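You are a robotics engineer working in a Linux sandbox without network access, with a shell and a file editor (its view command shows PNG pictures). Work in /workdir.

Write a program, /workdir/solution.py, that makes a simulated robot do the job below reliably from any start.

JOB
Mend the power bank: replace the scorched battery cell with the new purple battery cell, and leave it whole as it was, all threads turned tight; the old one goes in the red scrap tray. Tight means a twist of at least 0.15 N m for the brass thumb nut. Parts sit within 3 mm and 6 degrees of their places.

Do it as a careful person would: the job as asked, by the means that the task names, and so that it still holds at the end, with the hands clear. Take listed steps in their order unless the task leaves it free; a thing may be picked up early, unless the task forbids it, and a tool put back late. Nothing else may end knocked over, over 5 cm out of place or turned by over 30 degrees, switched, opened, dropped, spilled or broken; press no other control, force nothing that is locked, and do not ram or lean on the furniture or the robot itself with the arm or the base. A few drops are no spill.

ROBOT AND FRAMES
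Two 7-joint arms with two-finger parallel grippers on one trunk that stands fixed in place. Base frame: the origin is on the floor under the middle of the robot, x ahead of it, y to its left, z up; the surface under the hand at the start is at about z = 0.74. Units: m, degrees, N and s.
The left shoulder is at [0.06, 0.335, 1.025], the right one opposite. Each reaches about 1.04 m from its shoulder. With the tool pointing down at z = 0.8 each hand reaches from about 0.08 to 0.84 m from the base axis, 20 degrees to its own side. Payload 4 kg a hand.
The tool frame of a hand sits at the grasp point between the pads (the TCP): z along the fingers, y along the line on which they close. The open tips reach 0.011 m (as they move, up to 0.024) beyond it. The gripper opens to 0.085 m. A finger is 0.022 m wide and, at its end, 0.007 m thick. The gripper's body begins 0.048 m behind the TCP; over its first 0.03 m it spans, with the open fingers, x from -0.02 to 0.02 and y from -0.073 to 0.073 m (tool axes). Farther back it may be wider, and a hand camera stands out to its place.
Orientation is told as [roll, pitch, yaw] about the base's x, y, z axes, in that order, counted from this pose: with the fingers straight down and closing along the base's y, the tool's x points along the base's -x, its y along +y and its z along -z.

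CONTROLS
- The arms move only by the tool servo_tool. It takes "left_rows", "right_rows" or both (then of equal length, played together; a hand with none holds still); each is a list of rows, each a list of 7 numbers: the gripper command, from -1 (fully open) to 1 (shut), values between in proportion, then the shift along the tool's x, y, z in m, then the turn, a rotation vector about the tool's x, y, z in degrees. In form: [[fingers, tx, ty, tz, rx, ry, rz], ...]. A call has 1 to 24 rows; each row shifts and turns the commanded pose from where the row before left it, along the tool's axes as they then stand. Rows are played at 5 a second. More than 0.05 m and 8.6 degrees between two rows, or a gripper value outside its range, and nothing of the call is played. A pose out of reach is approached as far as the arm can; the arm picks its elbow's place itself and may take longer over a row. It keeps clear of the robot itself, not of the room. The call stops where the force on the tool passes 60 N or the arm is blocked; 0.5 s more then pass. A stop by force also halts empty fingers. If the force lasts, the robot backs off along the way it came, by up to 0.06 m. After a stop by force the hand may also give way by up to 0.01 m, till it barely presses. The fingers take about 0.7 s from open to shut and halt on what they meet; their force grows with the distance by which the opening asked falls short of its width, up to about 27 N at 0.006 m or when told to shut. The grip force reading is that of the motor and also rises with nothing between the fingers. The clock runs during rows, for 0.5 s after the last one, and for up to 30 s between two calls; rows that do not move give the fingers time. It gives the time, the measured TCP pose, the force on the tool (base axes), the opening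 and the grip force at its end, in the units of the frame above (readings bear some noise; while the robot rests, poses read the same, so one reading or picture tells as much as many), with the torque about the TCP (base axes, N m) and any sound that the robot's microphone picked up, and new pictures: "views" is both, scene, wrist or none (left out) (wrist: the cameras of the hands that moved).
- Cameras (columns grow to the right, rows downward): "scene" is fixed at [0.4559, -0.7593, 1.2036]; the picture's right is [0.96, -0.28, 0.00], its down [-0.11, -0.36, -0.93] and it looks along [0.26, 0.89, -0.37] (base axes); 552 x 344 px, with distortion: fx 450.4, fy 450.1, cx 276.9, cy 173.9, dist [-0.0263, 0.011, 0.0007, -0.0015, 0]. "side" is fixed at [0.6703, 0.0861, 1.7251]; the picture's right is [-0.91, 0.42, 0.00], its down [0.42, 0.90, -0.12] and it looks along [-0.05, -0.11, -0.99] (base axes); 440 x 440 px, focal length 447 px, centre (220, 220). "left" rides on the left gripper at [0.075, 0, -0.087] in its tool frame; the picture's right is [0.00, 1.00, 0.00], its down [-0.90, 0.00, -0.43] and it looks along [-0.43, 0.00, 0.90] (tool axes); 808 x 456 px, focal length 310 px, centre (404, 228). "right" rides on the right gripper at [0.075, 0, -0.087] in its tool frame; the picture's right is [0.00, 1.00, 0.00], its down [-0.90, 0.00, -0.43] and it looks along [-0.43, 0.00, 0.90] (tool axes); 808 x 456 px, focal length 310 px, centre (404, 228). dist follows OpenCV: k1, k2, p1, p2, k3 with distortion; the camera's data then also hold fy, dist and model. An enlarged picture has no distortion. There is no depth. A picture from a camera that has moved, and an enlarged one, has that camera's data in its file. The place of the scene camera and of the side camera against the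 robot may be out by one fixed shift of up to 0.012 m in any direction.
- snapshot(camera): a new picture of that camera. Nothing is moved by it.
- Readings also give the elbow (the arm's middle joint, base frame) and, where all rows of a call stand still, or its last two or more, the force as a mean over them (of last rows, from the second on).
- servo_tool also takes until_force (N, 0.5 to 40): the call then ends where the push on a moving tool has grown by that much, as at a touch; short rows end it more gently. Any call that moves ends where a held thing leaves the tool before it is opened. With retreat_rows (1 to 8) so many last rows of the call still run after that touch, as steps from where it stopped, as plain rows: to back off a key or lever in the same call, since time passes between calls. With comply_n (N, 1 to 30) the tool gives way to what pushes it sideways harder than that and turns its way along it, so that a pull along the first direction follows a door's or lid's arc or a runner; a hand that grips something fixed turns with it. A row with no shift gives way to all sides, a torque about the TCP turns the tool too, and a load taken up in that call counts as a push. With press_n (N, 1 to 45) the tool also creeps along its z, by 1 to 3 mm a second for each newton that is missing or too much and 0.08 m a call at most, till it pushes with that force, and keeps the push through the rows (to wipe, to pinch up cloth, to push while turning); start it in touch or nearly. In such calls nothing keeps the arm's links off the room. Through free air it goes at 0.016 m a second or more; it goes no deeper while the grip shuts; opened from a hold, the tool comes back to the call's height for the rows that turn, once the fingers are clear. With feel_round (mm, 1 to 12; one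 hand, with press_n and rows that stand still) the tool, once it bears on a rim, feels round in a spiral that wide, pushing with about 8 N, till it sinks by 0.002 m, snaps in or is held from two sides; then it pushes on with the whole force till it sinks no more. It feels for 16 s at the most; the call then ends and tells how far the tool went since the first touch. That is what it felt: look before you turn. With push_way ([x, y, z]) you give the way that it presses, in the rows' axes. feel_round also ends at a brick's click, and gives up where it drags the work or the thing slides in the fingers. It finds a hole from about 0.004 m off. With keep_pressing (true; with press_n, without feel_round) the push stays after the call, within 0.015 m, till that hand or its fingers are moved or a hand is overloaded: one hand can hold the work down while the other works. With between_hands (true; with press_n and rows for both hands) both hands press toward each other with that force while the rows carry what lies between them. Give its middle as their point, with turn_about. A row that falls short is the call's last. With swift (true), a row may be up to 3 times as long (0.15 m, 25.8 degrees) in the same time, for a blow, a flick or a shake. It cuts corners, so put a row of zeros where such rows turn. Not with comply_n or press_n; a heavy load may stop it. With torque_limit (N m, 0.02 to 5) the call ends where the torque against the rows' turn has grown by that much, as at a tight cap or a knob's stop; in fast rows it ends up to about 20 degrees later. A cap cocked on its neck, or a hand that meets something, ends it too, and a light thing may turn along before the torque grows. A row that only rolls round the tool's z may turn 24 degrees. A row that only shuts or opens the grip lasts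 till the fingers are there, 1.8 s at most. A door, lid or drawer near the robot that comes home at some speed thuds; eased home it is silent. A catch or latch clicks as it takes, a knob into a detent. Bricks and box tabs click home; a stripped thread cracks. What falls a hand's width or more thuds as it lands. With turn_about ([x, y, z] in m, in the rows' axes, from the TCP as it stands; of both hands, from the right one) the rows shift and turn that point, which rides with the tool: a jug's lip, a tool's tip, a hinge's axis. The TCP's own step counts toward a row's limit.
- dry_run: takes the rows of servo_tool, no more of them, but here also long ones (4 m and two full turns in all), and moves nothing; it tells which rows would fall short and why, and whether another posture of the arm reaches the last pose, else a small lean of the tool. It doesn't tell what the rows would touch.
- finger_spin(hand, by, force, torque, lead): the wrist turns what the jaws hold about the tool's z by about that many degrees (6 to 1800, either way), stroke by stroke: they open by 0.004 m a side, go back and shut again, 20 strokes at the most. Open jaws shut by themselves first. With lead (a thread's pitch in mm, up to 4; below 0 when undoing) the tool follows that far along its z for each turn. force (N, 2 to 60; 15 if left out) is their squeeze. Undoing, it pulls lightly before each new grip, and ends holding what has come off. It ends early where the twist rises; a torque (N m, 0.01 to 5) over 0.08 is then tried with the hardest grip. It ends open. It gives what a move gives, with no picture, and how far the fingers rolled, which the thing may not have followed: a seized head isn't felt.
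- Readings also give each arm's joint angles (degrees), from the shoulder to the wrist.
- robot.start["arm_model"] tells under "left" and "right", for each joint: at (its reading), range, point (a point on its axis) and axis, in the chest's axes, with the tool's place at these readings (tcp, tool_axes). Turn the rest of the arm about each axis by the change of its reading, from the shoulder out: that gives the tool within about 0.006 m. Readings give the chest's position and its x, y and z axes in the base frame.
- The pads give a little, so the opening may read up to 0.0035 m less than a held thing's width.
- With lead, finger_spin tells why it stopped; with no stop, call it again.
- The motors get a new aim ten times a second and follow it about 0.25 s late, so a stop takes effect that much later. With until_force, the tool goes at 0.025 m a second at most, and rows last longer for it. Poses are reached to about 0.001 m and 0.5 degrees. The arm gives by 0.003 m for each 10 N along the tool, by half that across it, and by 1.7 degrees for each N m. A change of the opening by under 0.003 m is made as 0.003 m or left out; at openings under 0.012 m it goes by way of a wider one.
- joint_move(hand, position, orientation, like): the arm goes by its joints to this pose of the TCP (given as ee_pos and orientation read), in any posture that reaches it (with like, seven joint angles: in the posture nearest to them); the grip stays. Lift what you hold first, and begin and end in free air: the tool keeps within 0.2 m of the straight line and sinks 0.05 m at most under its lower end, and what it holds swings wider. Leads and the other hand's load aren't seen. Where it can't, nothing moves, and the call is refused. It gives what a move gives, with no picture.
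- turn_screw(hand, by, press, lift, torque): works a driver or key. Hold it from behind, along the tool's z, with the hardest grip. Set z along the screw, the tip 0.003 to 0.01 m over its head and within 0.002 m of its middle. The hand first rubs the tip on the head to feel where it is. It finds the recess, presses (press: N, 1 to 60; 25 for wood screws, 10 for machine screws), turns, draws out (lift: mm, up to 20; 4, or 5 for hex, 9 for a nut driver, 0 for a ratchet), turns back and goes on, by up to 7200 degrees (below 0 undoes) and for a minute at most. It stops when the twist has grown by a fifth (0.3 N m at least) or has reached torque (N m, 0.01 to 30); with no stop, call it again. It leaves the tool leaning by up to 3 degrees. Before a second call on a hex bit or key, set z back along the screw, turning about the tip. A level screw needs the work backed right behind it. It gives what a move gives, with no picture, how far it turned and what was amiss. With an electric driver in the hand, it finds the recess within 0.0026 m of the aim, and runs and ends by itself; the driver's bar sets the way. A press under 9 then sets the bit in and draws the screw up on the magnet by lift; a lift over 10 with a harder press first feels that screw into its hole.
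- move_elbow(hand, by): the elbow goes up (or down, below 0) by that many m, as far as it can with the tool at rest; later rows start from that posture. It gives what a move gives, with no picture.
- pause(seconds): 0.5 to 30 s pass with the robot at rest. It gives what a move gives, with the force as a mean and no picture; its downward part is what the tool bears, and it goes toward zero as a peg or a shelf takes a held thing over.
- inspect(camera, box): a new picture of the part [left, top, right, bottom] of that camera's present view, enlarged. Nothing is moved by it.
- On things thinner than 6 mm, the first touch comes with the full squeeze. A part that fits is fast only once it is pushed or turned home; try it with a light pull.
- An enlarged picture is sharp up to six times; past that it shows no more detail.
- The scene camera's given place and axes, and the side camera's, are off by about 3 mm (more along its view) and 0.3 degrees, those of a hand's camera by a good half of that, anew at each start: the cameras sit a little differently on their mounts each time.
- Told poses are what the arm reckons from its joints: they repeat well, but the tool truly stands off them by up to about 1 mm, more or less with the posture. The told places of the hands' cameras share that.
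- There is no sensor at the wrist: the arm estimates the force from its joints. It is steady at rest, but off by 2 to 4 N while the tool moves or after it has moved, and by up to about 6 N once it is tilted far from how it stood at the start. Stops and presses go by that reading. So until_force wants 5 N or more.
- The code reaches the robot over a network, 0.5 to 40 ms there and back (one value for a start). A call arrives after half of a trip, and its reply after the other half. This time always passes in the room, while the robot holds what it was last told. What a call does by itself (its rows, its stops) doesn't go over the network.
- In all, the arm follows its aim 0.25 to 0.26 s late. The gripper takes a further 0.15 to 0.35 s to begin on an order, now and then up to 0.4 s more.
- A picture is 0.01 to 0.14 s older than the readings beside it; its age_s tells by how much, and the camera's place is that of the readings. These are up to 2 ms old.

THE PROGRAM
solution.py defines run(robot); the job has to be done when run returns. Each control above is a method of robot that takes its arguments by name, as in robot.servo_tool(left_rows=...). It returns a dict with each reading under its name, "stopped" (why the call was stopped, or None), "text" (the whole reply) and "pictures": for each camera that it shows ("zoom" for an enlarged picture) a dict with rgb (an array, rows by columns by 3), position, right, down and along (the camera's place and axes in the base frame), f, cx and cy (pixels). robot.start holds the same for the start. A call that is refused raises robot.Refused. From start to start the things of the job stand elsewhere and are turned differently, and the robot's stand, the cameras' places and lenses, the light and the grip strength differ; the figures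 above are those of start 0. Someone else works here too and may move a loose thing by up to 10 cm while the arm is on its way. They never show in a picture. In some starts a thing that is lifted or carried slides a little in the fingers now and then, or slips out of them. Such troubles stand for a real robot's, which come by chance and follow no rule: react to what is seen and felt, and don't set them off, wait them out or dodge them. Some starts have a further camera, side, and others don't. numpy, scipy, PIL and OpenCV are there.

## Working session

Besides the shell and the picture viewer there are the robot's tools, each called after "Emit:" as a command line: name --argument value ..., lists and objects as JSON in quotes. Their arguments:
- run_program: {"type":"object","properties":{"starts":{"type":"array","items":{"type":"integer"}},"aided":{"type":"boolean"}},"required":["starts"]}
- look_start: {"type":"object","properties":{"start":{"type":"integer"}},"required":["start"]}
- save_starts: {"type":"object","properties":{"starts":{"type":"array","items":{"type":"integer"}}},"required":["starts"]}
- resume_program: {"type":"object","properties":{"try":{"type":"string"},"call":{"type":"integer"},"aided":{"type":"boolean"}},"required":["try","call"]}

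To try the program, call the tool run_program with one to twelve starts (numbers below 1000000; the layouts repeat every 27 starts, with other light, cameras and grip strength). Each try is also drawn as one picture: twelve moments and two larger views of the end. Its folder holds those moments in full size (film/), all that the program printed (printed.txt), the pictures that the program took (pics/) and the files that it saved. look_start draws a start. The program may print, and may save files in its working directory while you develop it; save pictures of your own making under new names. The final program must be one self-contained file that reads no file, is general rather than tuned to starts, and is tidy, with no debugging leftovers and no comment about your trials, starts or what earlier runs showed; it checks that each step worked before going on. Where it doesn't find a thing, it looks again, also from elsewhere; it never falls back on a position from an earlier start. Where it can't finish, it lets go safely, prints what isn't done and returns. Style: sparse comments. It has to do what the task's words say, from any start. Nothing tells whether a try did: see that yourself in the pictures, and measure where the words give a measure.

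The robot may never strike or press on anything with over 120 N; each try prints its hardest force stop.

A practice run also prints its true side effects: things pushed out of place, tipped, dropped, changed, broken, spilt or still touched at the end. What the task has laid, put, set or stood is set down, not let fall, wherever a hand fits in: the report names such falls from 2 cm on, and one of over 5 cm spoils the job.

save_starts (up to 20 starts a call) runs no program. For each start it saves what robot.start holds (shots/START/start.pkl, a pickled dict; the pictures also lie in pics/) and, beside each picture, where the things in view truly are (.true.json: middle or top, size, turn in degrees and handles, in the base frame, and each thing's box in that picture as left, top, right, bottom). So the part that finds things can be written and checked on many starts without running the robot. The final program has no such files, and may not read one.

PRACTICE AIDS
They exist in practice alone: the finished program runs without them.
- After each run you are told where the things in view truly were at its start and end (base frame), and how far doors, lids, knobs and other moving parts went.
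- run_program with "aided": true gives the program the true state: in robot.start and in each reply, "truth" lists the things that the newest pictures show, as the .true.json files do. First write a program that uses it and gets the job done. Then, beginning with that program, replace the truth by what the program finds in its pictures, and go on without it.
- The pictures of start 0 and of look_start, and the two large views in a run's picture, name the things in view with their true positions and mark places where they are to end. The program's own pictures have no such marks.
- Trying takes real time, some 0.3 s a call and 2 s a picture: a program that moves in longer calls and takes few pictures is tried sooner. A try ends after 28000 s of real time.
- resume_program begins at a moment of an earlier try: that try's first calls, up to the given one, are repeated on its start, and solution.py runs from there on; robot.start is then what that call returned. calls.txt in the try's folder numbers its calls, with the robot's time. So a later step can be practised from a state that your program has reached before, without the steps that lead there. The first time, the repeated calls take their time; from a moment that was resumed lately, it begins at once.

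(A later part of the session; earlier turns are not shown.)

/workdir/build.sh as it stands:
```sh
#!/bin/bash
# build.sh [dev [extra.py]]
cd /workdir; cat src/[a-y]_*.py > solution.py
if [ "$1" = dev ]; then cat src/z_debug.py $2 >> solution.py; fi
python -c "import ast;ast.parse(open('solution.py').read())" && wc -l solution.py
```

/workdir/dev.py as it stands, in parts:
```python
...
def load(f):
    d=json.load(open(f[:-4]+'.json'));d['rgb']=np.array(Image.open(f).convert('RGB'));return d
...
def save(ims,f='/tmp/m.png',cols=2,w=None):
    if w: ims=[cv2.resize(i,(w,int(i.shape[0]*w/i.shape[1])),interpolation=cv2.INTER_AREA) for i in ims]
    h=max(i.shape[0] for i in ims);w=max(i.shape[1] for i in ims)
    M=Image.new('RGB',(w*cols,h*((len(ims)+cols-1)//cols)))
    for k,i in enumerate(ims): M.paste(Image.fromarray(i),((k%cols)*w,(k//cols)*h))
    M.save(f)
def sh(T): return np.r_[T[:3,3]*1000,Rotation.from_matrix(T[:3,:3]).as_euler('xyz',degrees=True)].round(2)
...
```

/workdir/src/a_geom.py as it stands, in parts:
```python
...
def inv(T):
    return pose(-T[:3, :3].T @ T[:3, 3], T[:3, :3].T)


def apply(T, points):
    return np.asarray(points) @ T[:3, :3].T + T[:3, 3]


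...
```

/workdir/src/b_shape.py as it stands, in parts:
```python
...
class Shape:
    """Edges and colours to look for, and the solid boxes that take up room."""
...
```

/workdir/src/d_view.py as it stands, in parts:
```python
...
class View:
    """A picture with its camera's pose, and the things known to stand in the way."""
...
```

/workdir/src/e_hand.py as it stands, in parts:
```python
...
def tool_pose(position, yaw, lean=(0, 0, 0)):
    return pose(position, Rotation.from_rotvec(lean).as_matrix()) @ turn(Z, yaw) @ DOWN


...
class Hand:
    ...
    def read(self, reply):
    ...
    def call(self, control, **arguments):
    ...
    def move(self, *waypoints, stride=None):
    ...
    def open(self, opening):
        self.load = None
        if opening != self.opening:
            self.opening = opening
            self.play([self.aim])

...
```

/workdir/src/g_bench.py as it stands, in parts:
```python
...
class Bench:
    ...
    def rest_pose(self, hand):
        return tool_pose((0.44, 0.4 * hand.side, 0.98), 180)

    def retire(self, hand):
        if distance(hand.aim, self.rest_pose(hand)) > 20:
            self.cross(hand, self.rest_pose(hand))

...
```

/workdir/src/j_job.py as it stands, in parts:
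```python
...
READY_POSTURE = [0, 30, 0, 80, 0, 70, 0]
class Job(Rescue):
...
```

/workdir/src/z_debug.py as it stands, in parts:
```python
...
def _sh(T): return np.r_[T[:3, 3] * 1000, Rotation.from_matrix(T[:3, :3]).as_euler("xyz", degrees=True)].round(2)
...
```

```bash
cd /workdir && sq(){ sed -E 's/ +/ /g; s/\[ /[/g; s/servo_ //; s/; the commanded.*//' | cut -c1-${1:-170}; }; grep -B7 -m1 "refused" runs/030_start306/log.txt | sq; for s in 301 302 304 305 307 311; do echo == $s; awk '/>> turn_over/{f=1} f{print; n++} /HARNESS|>> lay/{f=0} n>17{exit}' runs/030_start$s/log.txt | sq | head -17; done
```

```text
[167 394.1] grip 7.4 left [0. 12. 36.82 180. 0. 90. ] 51
[168 396.2] L 1 [586.9 123.1 878.4] [-29.4, 10.6, 170.0] F [0.2, -0.6, 1.1] gap 51.3 q7 -175.4 
[169 397.8] L 15 [590.5 123.2 868.6] [-19.4, 16.0, -170.1] F [-0.8, -1.4, 1.9] gap 51.3 q7 -175.3 OOR
[169 397.8] text: left hand out of reach, approached as far as the arm can: row 4 (row 4: joint 7 at its end (1 is at the shoulder); short by 0.002 m and 5.0 degrees)
[170 397.8] fit#39 cover pic [29] play 9 score 0.91 [604.71 109.98 749.34 -0.04 -0.03 0.39] moved [0.05 -0.42 0.34 -0.04 -0.03 -0.06] ERR [-0.3 -0. 0.8] yaw 0.4 tilt 0 0.
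[171 398.9] L 13 [590.1 123.2 867.8] [-19.1, 15.7, -169.5] F [-0.7, -0.6, 1.3] gap 51.3 q7 -175.3 OOR
[171 398.9] text: left hand out of reach, approached as far as the arm can: row 2 (row 2: joint 7 at its end (1 is at the shoulder); short by 0.005 m and 7.0 degrees)
[172 398.9] !! close_on servo_tool was refused: row 1 steps farther than a row can; nothing moved
== 301
[187 455.1] >> turn_over right
[188 456.6] R 4 [655.1 -68.8 852.8] [0.2, 0.1, 90.8] F [-0.1, -1.4, -1.7] gap 30.0 q7 -94.2 
[189 460.7] R 18 [540.2 -19.8 920.6] [-89.7, 0.1, 179.9] F [-2.2, -0.7, 1.3] gap 30.0 q7 70.2 
[190 462.0] L 1 [440.8 400.3 979. ] [0.4, -0.1, 179.9] F [-0.3, -0.3, 0.0] gap 51.1 q7 -112.4 
[191 465.4] L 14 [480.8 97.1 921.5] [90.7, -0.1, 179.6] F [-1.1, 2.1, 1.1] gap 51.1 q7 -99.8 
[191 465.4] >> shut_round board
[192 466.7] L 4 [480. 42.3 921.3] [90.5, -0.1, 179.6] F [0.1, 3.5, 0.5] gap 51.1 q7 -99.9 
[193 468.8] L 8 {'until_force': 6} [480. 17.4 921.5] [90.5, -0.1, 179.6] F [-0.9, 4.6, 0.5] gap 51.1 q7 -100.1 
[194 470.4] L 1 [479.9 17.5 920.8] [90.4, -0.2, 179.7] F [-1.0, 4.3, 0.6] gap 30.0 q7 -100.2 
[195 471.5] R 1 [540.1 -19.6 920.1] [-89.7, -0.1, -180.0] F [-2.3, 1.2, 1.5] gap 51.1 q7 70.0 
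[196 472.9] R 4 [540. -98.9 920.6] [-89.7, -0.1, 180.0] F [-2.3, 1.4, 1.5] gap 51.1 q7 68.8 
[197 477.0] R 14 [440. -398.4 980.9] [0.0, 0.1, -179.7] F [0.7, -0.1, -0.6] gap 51.1 q7 19.0 
[198 480.5] L 14 [540.2 99. 880.9] [0.4, 0.0, -180.0] F [-1.8, -1.0, 0.5] gap 30.0 q7 -175.5 
[200 480.5] >> lay left
[251 553.3] >> turn_over right
[252 554.8] R 4 [581.1 -159.5 873.9] [-0.1, 0.0, 90.5] F [-0.2, -1.2, -2.9] gap 40.0 q7 -80.3 
[253 558.9] R 18 [539.1 -20.4 920.3] [-90.1, 0.4, -179.9] F [-3.3, -0.9, 0.7] gap 40.0 q7 70.8 
== 302
[185 452.2] >> turn_over left
[186 453.6] L 4 [654.8 40. 851.9] [0.0, 0.2, -90.2] F [-0.7, 0.4, -1.9] gap 30.1 q7 -126.4 
[187 457.7] L 18 [539.5 19.9 920.1] [89.9, 0.5, 179.8] F [-2.4, 0.6, -2.9] gap 30.1 q7 -10.4 
[188 458.4] R 1 [440.5 -399.4 980. ] [-0.1, 0.0, -180.0] F [-0.1, -0.2, -0.4] gap 50.4 q7 22.5 
[189 461.8] R 14 [480.4 -96.1 919.3] [-90.1, 0.3, 180.0] F [2.9, -1.5, -1.3] gap 50.4 q7 80.2 
[189 461.8] >> shut_round board
[190 463.1] R 4 [479.9 -40.7 919.8] [-90.0, 0.3, -180.0] F [4.0, -4.4, -1.6] gap 50.4 q7 80.6 
[191 465.2] R 8 {'until_force': 6} [480.3 -16.2 919.4] [-90.0, 0.3, 180.0] F [2.9, -3.6, -0.4] gap 50.4 q7 80.8 
[192 466.8] R 1 [480.2 -16.2 919.6] [-90.0, 0.3, 180.0] F [3.1, -3.6, 0.3] gap 30.1 q7 80.8 
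[193 467.9] L 1 [539.6 20. 920. ] [89.8, 0.4, 179.8] F [-2.4, 0.0, -3.4] gap 51.1 q7 -10.5 
[194 469.4] L 4 [539.9 100.2 919.8] [89.8, 0.4, 179.8] F [-3.0, -0.2, -2.7] gap 51.1 q7 -9.2 
[195 470.7] L 14 [526.8 139.5 928.9] [78.0, 0.1, 179.8] F [-2.8, -0.1, -2.6] gap 51.1 q7 -16.4 stopped in row 4 (left hand): the arm was blocked
[195 470.7] text: the left forearm leant on something, up to 16 N | stops so far: 1
[195 470.7] !! turn_over the left arm was stopped: stopped in row 4 (left hand): the arm was blocked
[195 470.7] HARNESS the left arm was stopped: stopped in row 4 (left hand): the arm was blocked
== 304
[190 451.8] >> turn_over right
[191 453.3] R 5 [605.1 -68.8 857.7] [0.1, 0.1, 90.4] F [0.2, 0.5, -1.1] gap 30.0 q7 -91.9 
[192 457.4] R 18 [540. -19.7 919.3] [-90.0, -0.1, -180.0] F [-0.2, -0.7, 1.2] gap 30.0 q7 70.4 
[193 458.7] L 1 [438.8 398.7 980.6] [-0.1, 0.1, -179.7] F [0.1, -1.4, 3.1] gap 51.2 q7 -1.7 
[194 462.6] L 14 [470.9 173.7 938.1] [65.0, 0.5, 179.6] F [-2.6, 2.5, -0.4] gap 51.2 q7 34.0 stopped in row 12 (left hand): the arm was blocked (upper arm on something ou
[194 462.6] text: the left upper arm leant on something, up to 71 N | hardest press of base, trunk or arm so far: 70 N | stops so far: 1
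[194 462.6] !! turn_over the left arm was stopped: stopped in row 12 (left hand): the arm was blocked (upper arm on something outside)
[194 462.6] HARNESS the left arm was stopped: stopped in row 12 (left hand): the arm was blocked (upper arm on something outside)
[232 522.4] >> turn_over right
[233 524.7] R 9 [529.2 -92.2 1003.5] [0.1, 0.3, 90.3] F [1.3, -0.2, -0.7] gap 40.0 q7 -93.6 
[233 524.7] text: hardest press of base, trunk or arm so far: 70 N | stops so far: 1
[234 530.0] R 24 [540.4 -20.1 918.9] [-89.8, -0.3, -179.8] F [0.2, -0.8, 4.3] gap 40.0 q7 69.7 
[234 530.0] text: hardest press of base, trunk or arm so far: 70 N | stops so far: 1
[235 531.1] L 1 [440. 399.9 981. ] [0.0, 0.2, -179.9] F [-1.1, 1.0, 2.0] gap 61.2 q7 0.7 
[235 531.1] text: hardest press of base, trunk or arm so far: 70 N | stops so far: 1
[236 534.7] L 14 [439.3 187.6 935.9] [66.1, 0.4, 179.9] F [-2.9, 2.8, -1.1] gap 61.2 q7 41.8 stopped in row 12 (left hand): the arm was blocked (upper arm on something ou
[236 534.7] text: the left upper arm leant on something, up to 67 N | hardest press of base, trunk or arm so far: 70 N | stops so far: 2
== 305
[185 434.4] >> turn_over right
[186 435.8] R 4 [555.7 -119.4 849.8] [0.0, 0.1, 90.8] F [0.0, -0.2, -1.1] gap 29.9 q7 -83.3 
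[187 440.0] R 18 [540.1 -19.4 918.2] [-89.8, 0.0, -179.8] F [-2.4, -3.5, 4.6] gap 29.9 q7 70.2 
[188 441.3] L 1 [439.6 399.2 980.8] [-0.1, -0.1, -179.9] F [-1.9, 2.4, -0.7] gap 51.3 q7 5.8 
[189 445.1] L 14 [473.2 145.9 930.2] [73.7, 0.5, 180.0] F [-1.3, 0.8, 0.9] gap 51.3 q7 57.6 stopped in row 13 (left hand): the arm was blocked
[189 445.1] text: the left upper arm leant on something, up to 47 N | hardest press of base, trunk or arm so far: 41 N | stops so far: 1
[189 445.1] !! turn_over the left arm was stopped: stopped in row 13 (left hand): the arm was blocked
[189 445.1] HARNESS the left arm was stopped: stopped in row 13 (left hand): the arm was blocked
== 307
[183 453.2] >> turn_over right
[184 454.8] R 4 [653.5 -119.6 850.9] [0.1, 0.1, 90.1] F [-0.7, 0.2, -1.1] gap 30.0 q7 -83.5 
[185 458.9] R 18 [539.8 -19.6 917.7] [-90.0, -0.1, 179.5] F [-1.1, -0.8, -0.5] gap 30.0 q7 70.8 
[186 460.3] L 1 [438.6 398.8 980.8] [0.0, 0.2, -180.0] F [0.7, 0.5, -1.1] gap 51.2 q7 -0.3 
[187 463.6] L 14 [465.7 212.6 948.7] [53.4, 1.1, 178.9] F [2.0, 0.6, 0.9] gap 51.2 q7 29.3 stopped in row 10 (left hand): the arm was blocked (upper arm on something outs
[187 463.6] text: the left upper arm leant on something, up to 92 N | hardest press of base, trunk or arm so far: 90 N | stops so far: 1
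[187 463.6] !! turn_over the left arm was stopped: stopped in row 10 (left hand): the arm was blocked (upper arm on something outside)
[187 463.6] HARNESS the left arm was stopped: stopped in row 10 (left hand): the arm was blocked (upper arm on something outside)
== 311
[185 453.0] >> turn_over right
[186 454.3] R 4 [554.7 -69.8 851.9] [-0.3, 0.0, 90.2] F [0.4, -0.3, -0.2] gap 29.9 q7 -93.0 
[187 458.4] R 18 [539.9 -19.8 921.4] [-90.0, -0.2, 180.0] F [0.0, -5.2, -1.4] gap 29.9 q7 69.7 
[188 459.7] L 1 [439.5 399.4 980.6] [0.1, 0.1, -179.7] F [-0.3, 1.0, 0.8] gap 50.8 q7 2.7 
[189 462.9] L 14 [476.6 132.4 929.4] [78.6, -0.2, 179.9] F [-0.6, -2.7, 4.4] gap 50.8 q7 50.2 stopped in row 14 (left hand): the arm was blocked
[189 462.9] text: the left upper arm leant on something, up to 21 N | stops so far: 1
[189 462.9] !! turn_over the left arm was stopped: stopped in row 14 (left hand): the arm was blocked
[189 462.9] HARNESS the left arm was stopped: stopped in row 14 (left hand): the arm was blocked
[215 509.6] >> turn_over right
[216 512.2] R 10 [478.8 -60.2 990. ] [0.0, 0.0, 90.0] F [1.3, 0.1, -0.6] gap 23.9 q7 -108.3 
[216 512.2] text: stops so far: 1
[217 517.3] R 23 [540.2 -20.4 920.4] [-90.3, 0.0, -179.8] F [-1.6, -3.6, 0.0] gap 23.9 q7 66.6 
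[217 517.3] text: stops so far: 1
[218 518.4] L 1 [438.7 400. 979.6] [0.0, -0.3, -179.6] F [0.7, -0.7, -1.6] gap 44.9 q7 3.2 
[218 518.4] text: stops so far: 1
[219 521.7] L 14 [504.1 99.8 920.2] [90.0, -0.2, -179.5] F [-0.7, -3.1, 5.4] gap 44.9 q7 56.8 
[219 521.7] text: the left upper arm leant on something, up to 10 N | stops so far: 1
```

```bash
cd /workdir
python - <<'E'
import pickle,numpy as np
s=pickle.load(open('shots/0/start.pkl','rb'))
np.set_printoptions(precision=3,suppress=True)
m=s['arm_model']['left']
print(m)
E
cat > x_arm.py <<'E'

def run(robot):
    job = Job(robot)
    def show(tag, h):
        r = robot.pause(seconds=0.5)
        print(tag, h.name[0], np.round(r[h.name + "_joint angles"]), np.round(r[h.name + "_elbow"], 2), _sh(h.pose)[:3].round())
    def home(h):
        h.call("joint_move", hand=h.name, position=job.rest_pose(h)[:3, 3].tolist(), orientation=[0, 0, 180], like=READY_POSTURE)
    for h in job.hands: home(h); show("home", h)
    for h in job.hands:
        try:
            for a in (0, 15, 30, 45, 60):
                h.move(tool_pose((0.56, 0.1 * h.side, 0.95), 180, np.radians(-a * h.side) * X)); show(f"in{a}", h)
            h.move(tool_pose((0.56, 0.1 * h.side, 0.95), 180)); show("back", h)
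            for a in (20, 40, 60):
                h.move(tool_pose((0.56, 0.2 * h.side, 0.95), 180, np.radians(a * h.side) * X)); show(f"out{a}", h)
            h.move(tool_pose((0.56, 0.1 * h.side, 0.95), 180)); show("back", h)
            for a in (30, 60):
                h.move(tool_pose((0.66, 0.1 * h.side, 0.88), 180, np.radians(-a) * Y)); show(f"fwd{a}", h)
            h.move(tool_pose((0.56, 0.1 * h.side, 0.95), 180)); show("back", h)
        except Setback as e: print(e)
        job.retire(h); home(h); show("home", h)
E
./build.sh dev x_arm.py
```

```text
{'at': [-4.29, 24.47, -31.5, 78.38, 12.62, 80.64, 153.09], 'range': [[-175.0, 175.0], [-126.0, 126.0], [-175.0, 175.0], [2.0, 145.0], [-175.0, 175.0], [-117.0, 117.0], [-175.0, 175.0]], 'point': [[0.06, 0.33, -0.1284], [0.0596, 0.3354, 0.0], [0.146, 0.3482, 0.1915], [0.2303, 0.3491, 0.3843], [0.411, 0.2503, 0.3518], [0.5041, 0.2028, 0.3346], [0.504, 0.2025, 0.1671]], 'axis': [[0.0, 0.0, -1.0], [-0.0749, 0.9972, 0.0], [0.4131, 0.031, 0.9102], [0.4104, 0.8859, -0.2165], [0.8796, -0.4472, -0.1626], [0.4531, 0.8915, -0.0008], [-0.0004, -0.0007, -1.0]], 'slides': [False, False, False, False, False, False, False], 'tcp': [0.5039, 0.2024, 0.0251], 'tool_axes': [[-1.0, 0.0005, 0.0004], [0.0005, 1.0, -0.0007], [-0.0004, -0.0007, -1.0]]}
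1959 solution.py
```

Emit:
run_program --starts '[300]'

```text
start 300: the program ran to its end; ended at 104 s after 62 calls; force stops 0; side effects: none; picture: runs/031_start300/film.png
truly, at the start (base frame, m): power bank cover middle [0.655, 0.06, 0.766], turned -90.0 degrees; purple battery cell middle [0.649, -0.165, 0.754], turned -12.0 degrees; brass thumb nut middle [0.655, 0.181, 0.79], turned -90.0 degrees; brass thumb nut middle [0.655, -0.061, 0.79], turned -90.0 degrees; red scrap tray inside top [0.642, 0.269, 0.749], turned 179.0 degrees; red scrap tray middle [0.642, 0.269, 0.758], turned 179.0 degrees; power bank middle [0.655, 0.06, 0.77], turned -90.0 degrees; blue work mat middle [0.665, 0.06, 0.742], turned -90.0 degrees; cell cradle middle [0.725, -0.14, 0.75], turned -90.0 degrees
truly, at the end (base frame, m): power bank cover middle [0.655, 0.06, 0.766], turned -90.0 degrees; purple battery cell middle [0.649, -0.165, 0.754], turned -12.0 degrees; brass thumb nut middle [0.655, 0.181, 0.79], turned -90.0 degrees; brass thumb nut middle [0.655, -0.061, 0.79], turned -90.0 degrees; red scrap tray inside top [0.642, 0.269, 0.749], turned 179.0 degrees; red scrap tray middle [0.642, 0.269, 0.758], turned 179.0 degrees
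home l [-16.  15.  -6. 102.   2.  63.   9.] [0.16 0.36 1.43] [440. 400. 980.]
home r [-15.  15.  -6. 102.   2.  63.   9.] [ 0.16 -0.36  1.43] [ 440. -400.  980.]
in0 l [ 18.  38. -11.  71.   7.  72. -30.] [0.31 0.25 1.36] [560. 102. 950.]
in15 l [  6.  35. -18.  79.  -4.  62. -19.] [0.3  0.31 1.37] [561. 101. 950.]
in30 l [ -7.  37. -26.  86. -17.  54.  -4.] [0.31 0.37 1.36] [560. 101. 950.]
in45 l [-20.  42. -36.  90. -28.  51.  11.] [0.32 0.43 1.34] [561. 101. 950.]
in60 l [-30.  52. -44.  93. -36.  50.  24.] [0.34 0.5  1.29] [561. 101. 950.]
back l [ 19.  38. -10.  72.   6.  71. -29.] [0.3  0.25 1.36] [561. 101. 950.]
out20 l [ 24.  38.  -2.  73.  20.  78. -31.] [0.3  0.23 1.35] [560. 201. 949.]
out40 l [ 35.  47.   4.  66.  30.  90. -38.] [0.32 0.16 1.31] [560. 201. 949.]
out60 l [ 42.  58.   8.  58.  39. 102. -40.] [0.33 0.1  1.24] [560. 201. 949.]
back l [ 19.  38. -10.  71.   7.  72. -30.] [0.3  0.25 1.36] [561. 101. 950.]
fwd30 l [ 30.  39.   6.  92.  24.  24. -47.] [0.29 0.2  1.35] [661. 102. 879.]
fwd60 l [ 73.  61.  61. 117.  12. -25. -67.] [ 0.18 -0.02  1.23] [660. 101. 880.]
back l [ 23.  37.  -3.  72.   2.  71. -26.] [0.3  0.24 1.36] [560. 101. 950.]
home l [-16.  15.  -7. 102.   2.  63.   9.] [0.16 0.36 1.43] [440. 400. 980.]
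in0 r [ 19.  38. -11.  71.   7.  72. -30.] [ 0.31 -0.25  1.36] [ 561. -100.  949.]
in15 r [  6.  35. -17.  79.  -4.  61. -18.] [ 0.3  -0.31  1.37] [ 561. -100.  951.]
in30 r [ -7.  36. -26.  86. -17.  54.  -4.] [ 0.3  -0.37  1.36] [ 561. -100.  950.]
in45 r [-20.  42. -36.  90. -28.  51.  11.] [ 0.32 -0.43  1.34] [ 562. -100.  950.]
in60 r [-30.  52. -45.  93. -35.  50.  23.] [ 0.34 -0.5   1.29] [ 562. -100.  950.]
back r [ 19.  38. -10.  71.   7.  72. -30.] [ 0.31 -0.25  1.36] [ 562. -100.  951.]
out20 r [ 24.  39.  -3.  73.  20.  79. -32.] [ 0.3  -0.23  1.35] [ 561. -200.  950.]
out40 r [ 35.  48.   4.  65.  30.  91. -38.] [ 0.32 -0.16  1.31] [ 561. -200.  950.]
out60 r [ 42.  58.  10.  58.  39. 102. -40.] [ 0.33 -0.09  1.24] [ 561. -200.  950.]
back r [ 19.  38. -11.  72.   7.  71. -30.] [ 0.3  -0.25  1.36] [ 561. -100.  950.]
fwd30 r [ 30.  39.   5.  92.  25.  24. -48.] [ 0.29 -0.2   1.35] [ 662. -100.  880.]
fwd60 r [ 73.  61.  62. 116.  12. -25. -68.] [0.17 0.02 1.22] [ 661. -100.  880.]
back r [ 22.  37.  -5.  72.   3.  71. -27.] [ 0.3  -0.24  1.36] [ 561. -100.  950.]
home r [-16.  15.  -6. 102.   2.  63.   9.] [ 0.16 -0.36  1.43] [ 440. -400.  980.]
```

```bash
cd /workdir; cat > falls.py <<'E'
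exec(open('/workdir/dev.py').read())
def unpack(L):
    out=[]
    for n,sol,P in L:
        s=Shape();s.solids=sol;out.append((s,P))
    return out
def all_falls(prefix='030'):
    F=[]
    for d in sorted(glob.glob(f'/workdir/runs/{prefix}*')):
        try: L=pickle.load(open(d+'/falls.pkl','rb'))
        except FileNotFoundError: continue
        files=[f for f in sorted(glob.glob(d+'/pics/*.png'),key=lambda f:int(f.split('/')[-1].split('_')[0])) if '/000_' not in f]
        for r in L:
            r['run']=d[-3:];r['files']=[files[k-1] for k,c,b in r['views']];F.append(r)
    return F
def views(r): return [View(load(f),c,unpack(b)) for f,(k,c,b) in zip(r['files'],r['views'])]
E
cat > /tmp/a.py <<'E'
exec(open('/workdir/falls.py').read())
F=all_falls()
for i,r in enumerate(F):
    t=r['truth']
    print(i,r['run'],r['name'],r['mode'],len(r['files']),t and ((apply(inv(r['bank']),t['centre'])*1000).round(),t['yaw'],t['tilt'],t['size']),'slip',sh(inv(r['bank'])@r['slip'])[:3].round())
for name,w in(('nut',260),):
    ims=[]
    for i,r in enumerate(F):
        if r['name']==name and len(r['files'])>5:
            for k in(2,5):
                im=load(r['files'][k])['rgb'];h=im.shape[0];im=im[:,(im.shape[1]-h)//2:][:,:h];im=cv2.resize(im,(225,225));cv2.putText(im,str(i),(3,15),0,.55,(255,255,0),2);ims.append(im)
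    save(ims,cols=8)
E
python /tmp/a.py
```

```text
0 300 nut level 6 (array([  19., -114.,   45.]), -130.0, 0, [0.025, 0.024, 0.013]) slip [  19. -115.   54.]
1 300 nut forced 6 (array([ -1., 122.,  50.]), 91.0, 0, [0.025, 0.024, 0.013]) slip [ -1. 122.  39.]
2 300 cover forced 6 (array([66., 38., 17.]), -98.0, 0, [0.268, 0.04, 0.035]) slip [43. 35. 77.]
3 301 nut level 6 (array([ 59., -95.,   6.]), -41.0, 180, [0.025, 0.024, 0.013]) slip [ 28. -93.  49.]
4 301 nut forced 6 (array([-60., 130.,   6.]), -74.0, 180, [0.025, 0.024, 0.013]) slip [-22. 128.  52.]
5 301 board over 6 (array([-52., 222.,   3.]), 0.0, 180, [0.13, 0.03, 0.006]) slip [-54. 222.   5.]
6 301 retainer forced 6 (array([-33.,  34.,   3.]), -89.0, 0, [0.204, 0.024, 0.006]) slip [-6. 33. 62.]
7 301 cover level 6 (array([18., -7., 46.]), -75.0, 170, [0.268, 0.04, 0.035]) slip [16. -7. 61.]
8 302 nut level 6 (array([ -56., -120.,    6.]), -118.0, 180, [0.025, 0.024, 0.013]) slip [ -25. -118.   50.]
9 302 nut forced 6 (array([ 38., 100.,   6.]), -142.0, 180, [0.025, 0.024, 0.013]) slip [ 34. 109.  63.]
10 302 retainer forced 6 (array([65., 13.,  5.]), -109.0, 177, [0.204, 0.024, 0.006]) slip [31. 19. 63.]
11 303 nut level 6 (array([ -32., -136.,   12.]), 103.0, 90, [0.025, 0.024, 0.013]) slip [ -26. -111.   44.]
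12 303 nut forced 6 (array([  1., 179.,   6.]), 71.0, 180, [0.025, 0.024, 0.013]) slip [ -6. 130.  55.]
13 303 board over 6 (array([109., -88.,   3.]), -90.0, 180, [0.13, 0.03, 0.006]) slip [109. -89.   4.]
14 303 retainer level 6 (array([-28.,   9.,  21.]), -103.0, 10, [0.204, 0.024, 0.006]) slip [-21.   4.  56.]
15 303 cover forced 6 (array([-83., -87.,  17.]), -90.0, 0, [0.268, 0.04, 0.035]) slip [-83. -87.  35.]
16 304 nut level 6 (array([ 30., -85.,  11.]), 162.0, 56, [0.025, 0.024, 0.013]) slip [ 28. -94.  43.]
17 304 nut forced 6 (array([71., 66.,  6.]), -176.0, 0, [0.025, 0.024, 0.013]) slip [ 26. 103.  52.]
18 304 retainer forced 6 (array([39., 39.,  3.]), -86.0, 180, [0.204, 0.024, 0.006]) slip [ 20.  34. 187.]
19 305 nut level 6 (array([ 12., -91.,  45.]), 55.0, 0, [0.025, 0.024, 0.013]) slip [ 12. -92.  48.]
20 305 nut forced 6 (array([36., 92.,  6.]), -76.0, 0, [0.025, 0.024, 0.013]) slip [37. 92. 58.]
21 306 nut level 6 (array([ 92., -96.,   6.]), 46.0, 0, [0.025, 0.024, 0.013]) slip [  27. -124.   48.]
22 306 nut forced 6 (array([34., 75., 12.]), -105.0, 90, [0.025, 0.024, 0.013]) slip [16. 98. 61.]
23 307 nut level 6 (array([  -9., -129.,   47.]), -160.0, 23, [0.025, 0.024, 0.013]) slip [  -7. -129.   61.]
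24 307 nut forced 6 (array([ -1., 120.,  50.]), 31.0, 0, [0.025, 0.024, 0.013]) slip [  1. 121.  39.]
25 307 cover forced 1 None slip [-25. -35. 113.]
26 308 nut level 6 (array([-18., -85.,  45.]), -151.0, 0, [0.025, 0.024, 0.013]) slip [-17. -85.  53.]
27 308 cover forced 6 (array([-78.,  81.,  21.]), -91.0, 0, [0.268, 0.04, 0.035]) slip [-78.  82.  39.]
28 309 nut level 6 (array([ -18., -101.,   45.]), -128.0, 0, [0.025, 0.024, 0.013]) slip [ -19. -101.   44.]
29 310 nut level 6 (array([ -33., -103.,    6.]), -129.0, 0, [0.025, 0.024, 0.013]) slip [ -33. -103.   48.]
30 310 nut forced 6 (array([-29., 150.,  12.]), -155.0, 90, [0.025, 0.024, 0.013]) slip [-15. 132.  58.]
31 310 board forced 6 (array([ 2., -1., 32.]), -90.0, 0, [0.13, 0.03, 0.006]) slip [ 0. -0. 36.]
32 310 cover forced 6 (array([54., 25., 17.]), -87.0, 0, [0.268, 0.04, 0.035]) slip [37. 30. 66.]
33 311 nut level 6 (array([ -15., -119.,   47.]), -133.0, 21, [0.025, 0.024, 0.013]) slip [ -14. -118.   61.]
34 311 nut forced 6 (array([-74., 137.,   6.]), -44.0, 0, [0.025, 0.024, 0.013]) slip [-32.  85.  47.]
35 311 retainer over 6 (array([116., 147.,   3.]), -90.0, 180, [0.204, 0.024, 0.006]) slip [116. 146.   4.]
36 311 cover over 6 (array([73., 40., 17.]), 90.0, 180, [0.268, 0.04, 0.035]) slip [73. 40. -5.]
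```

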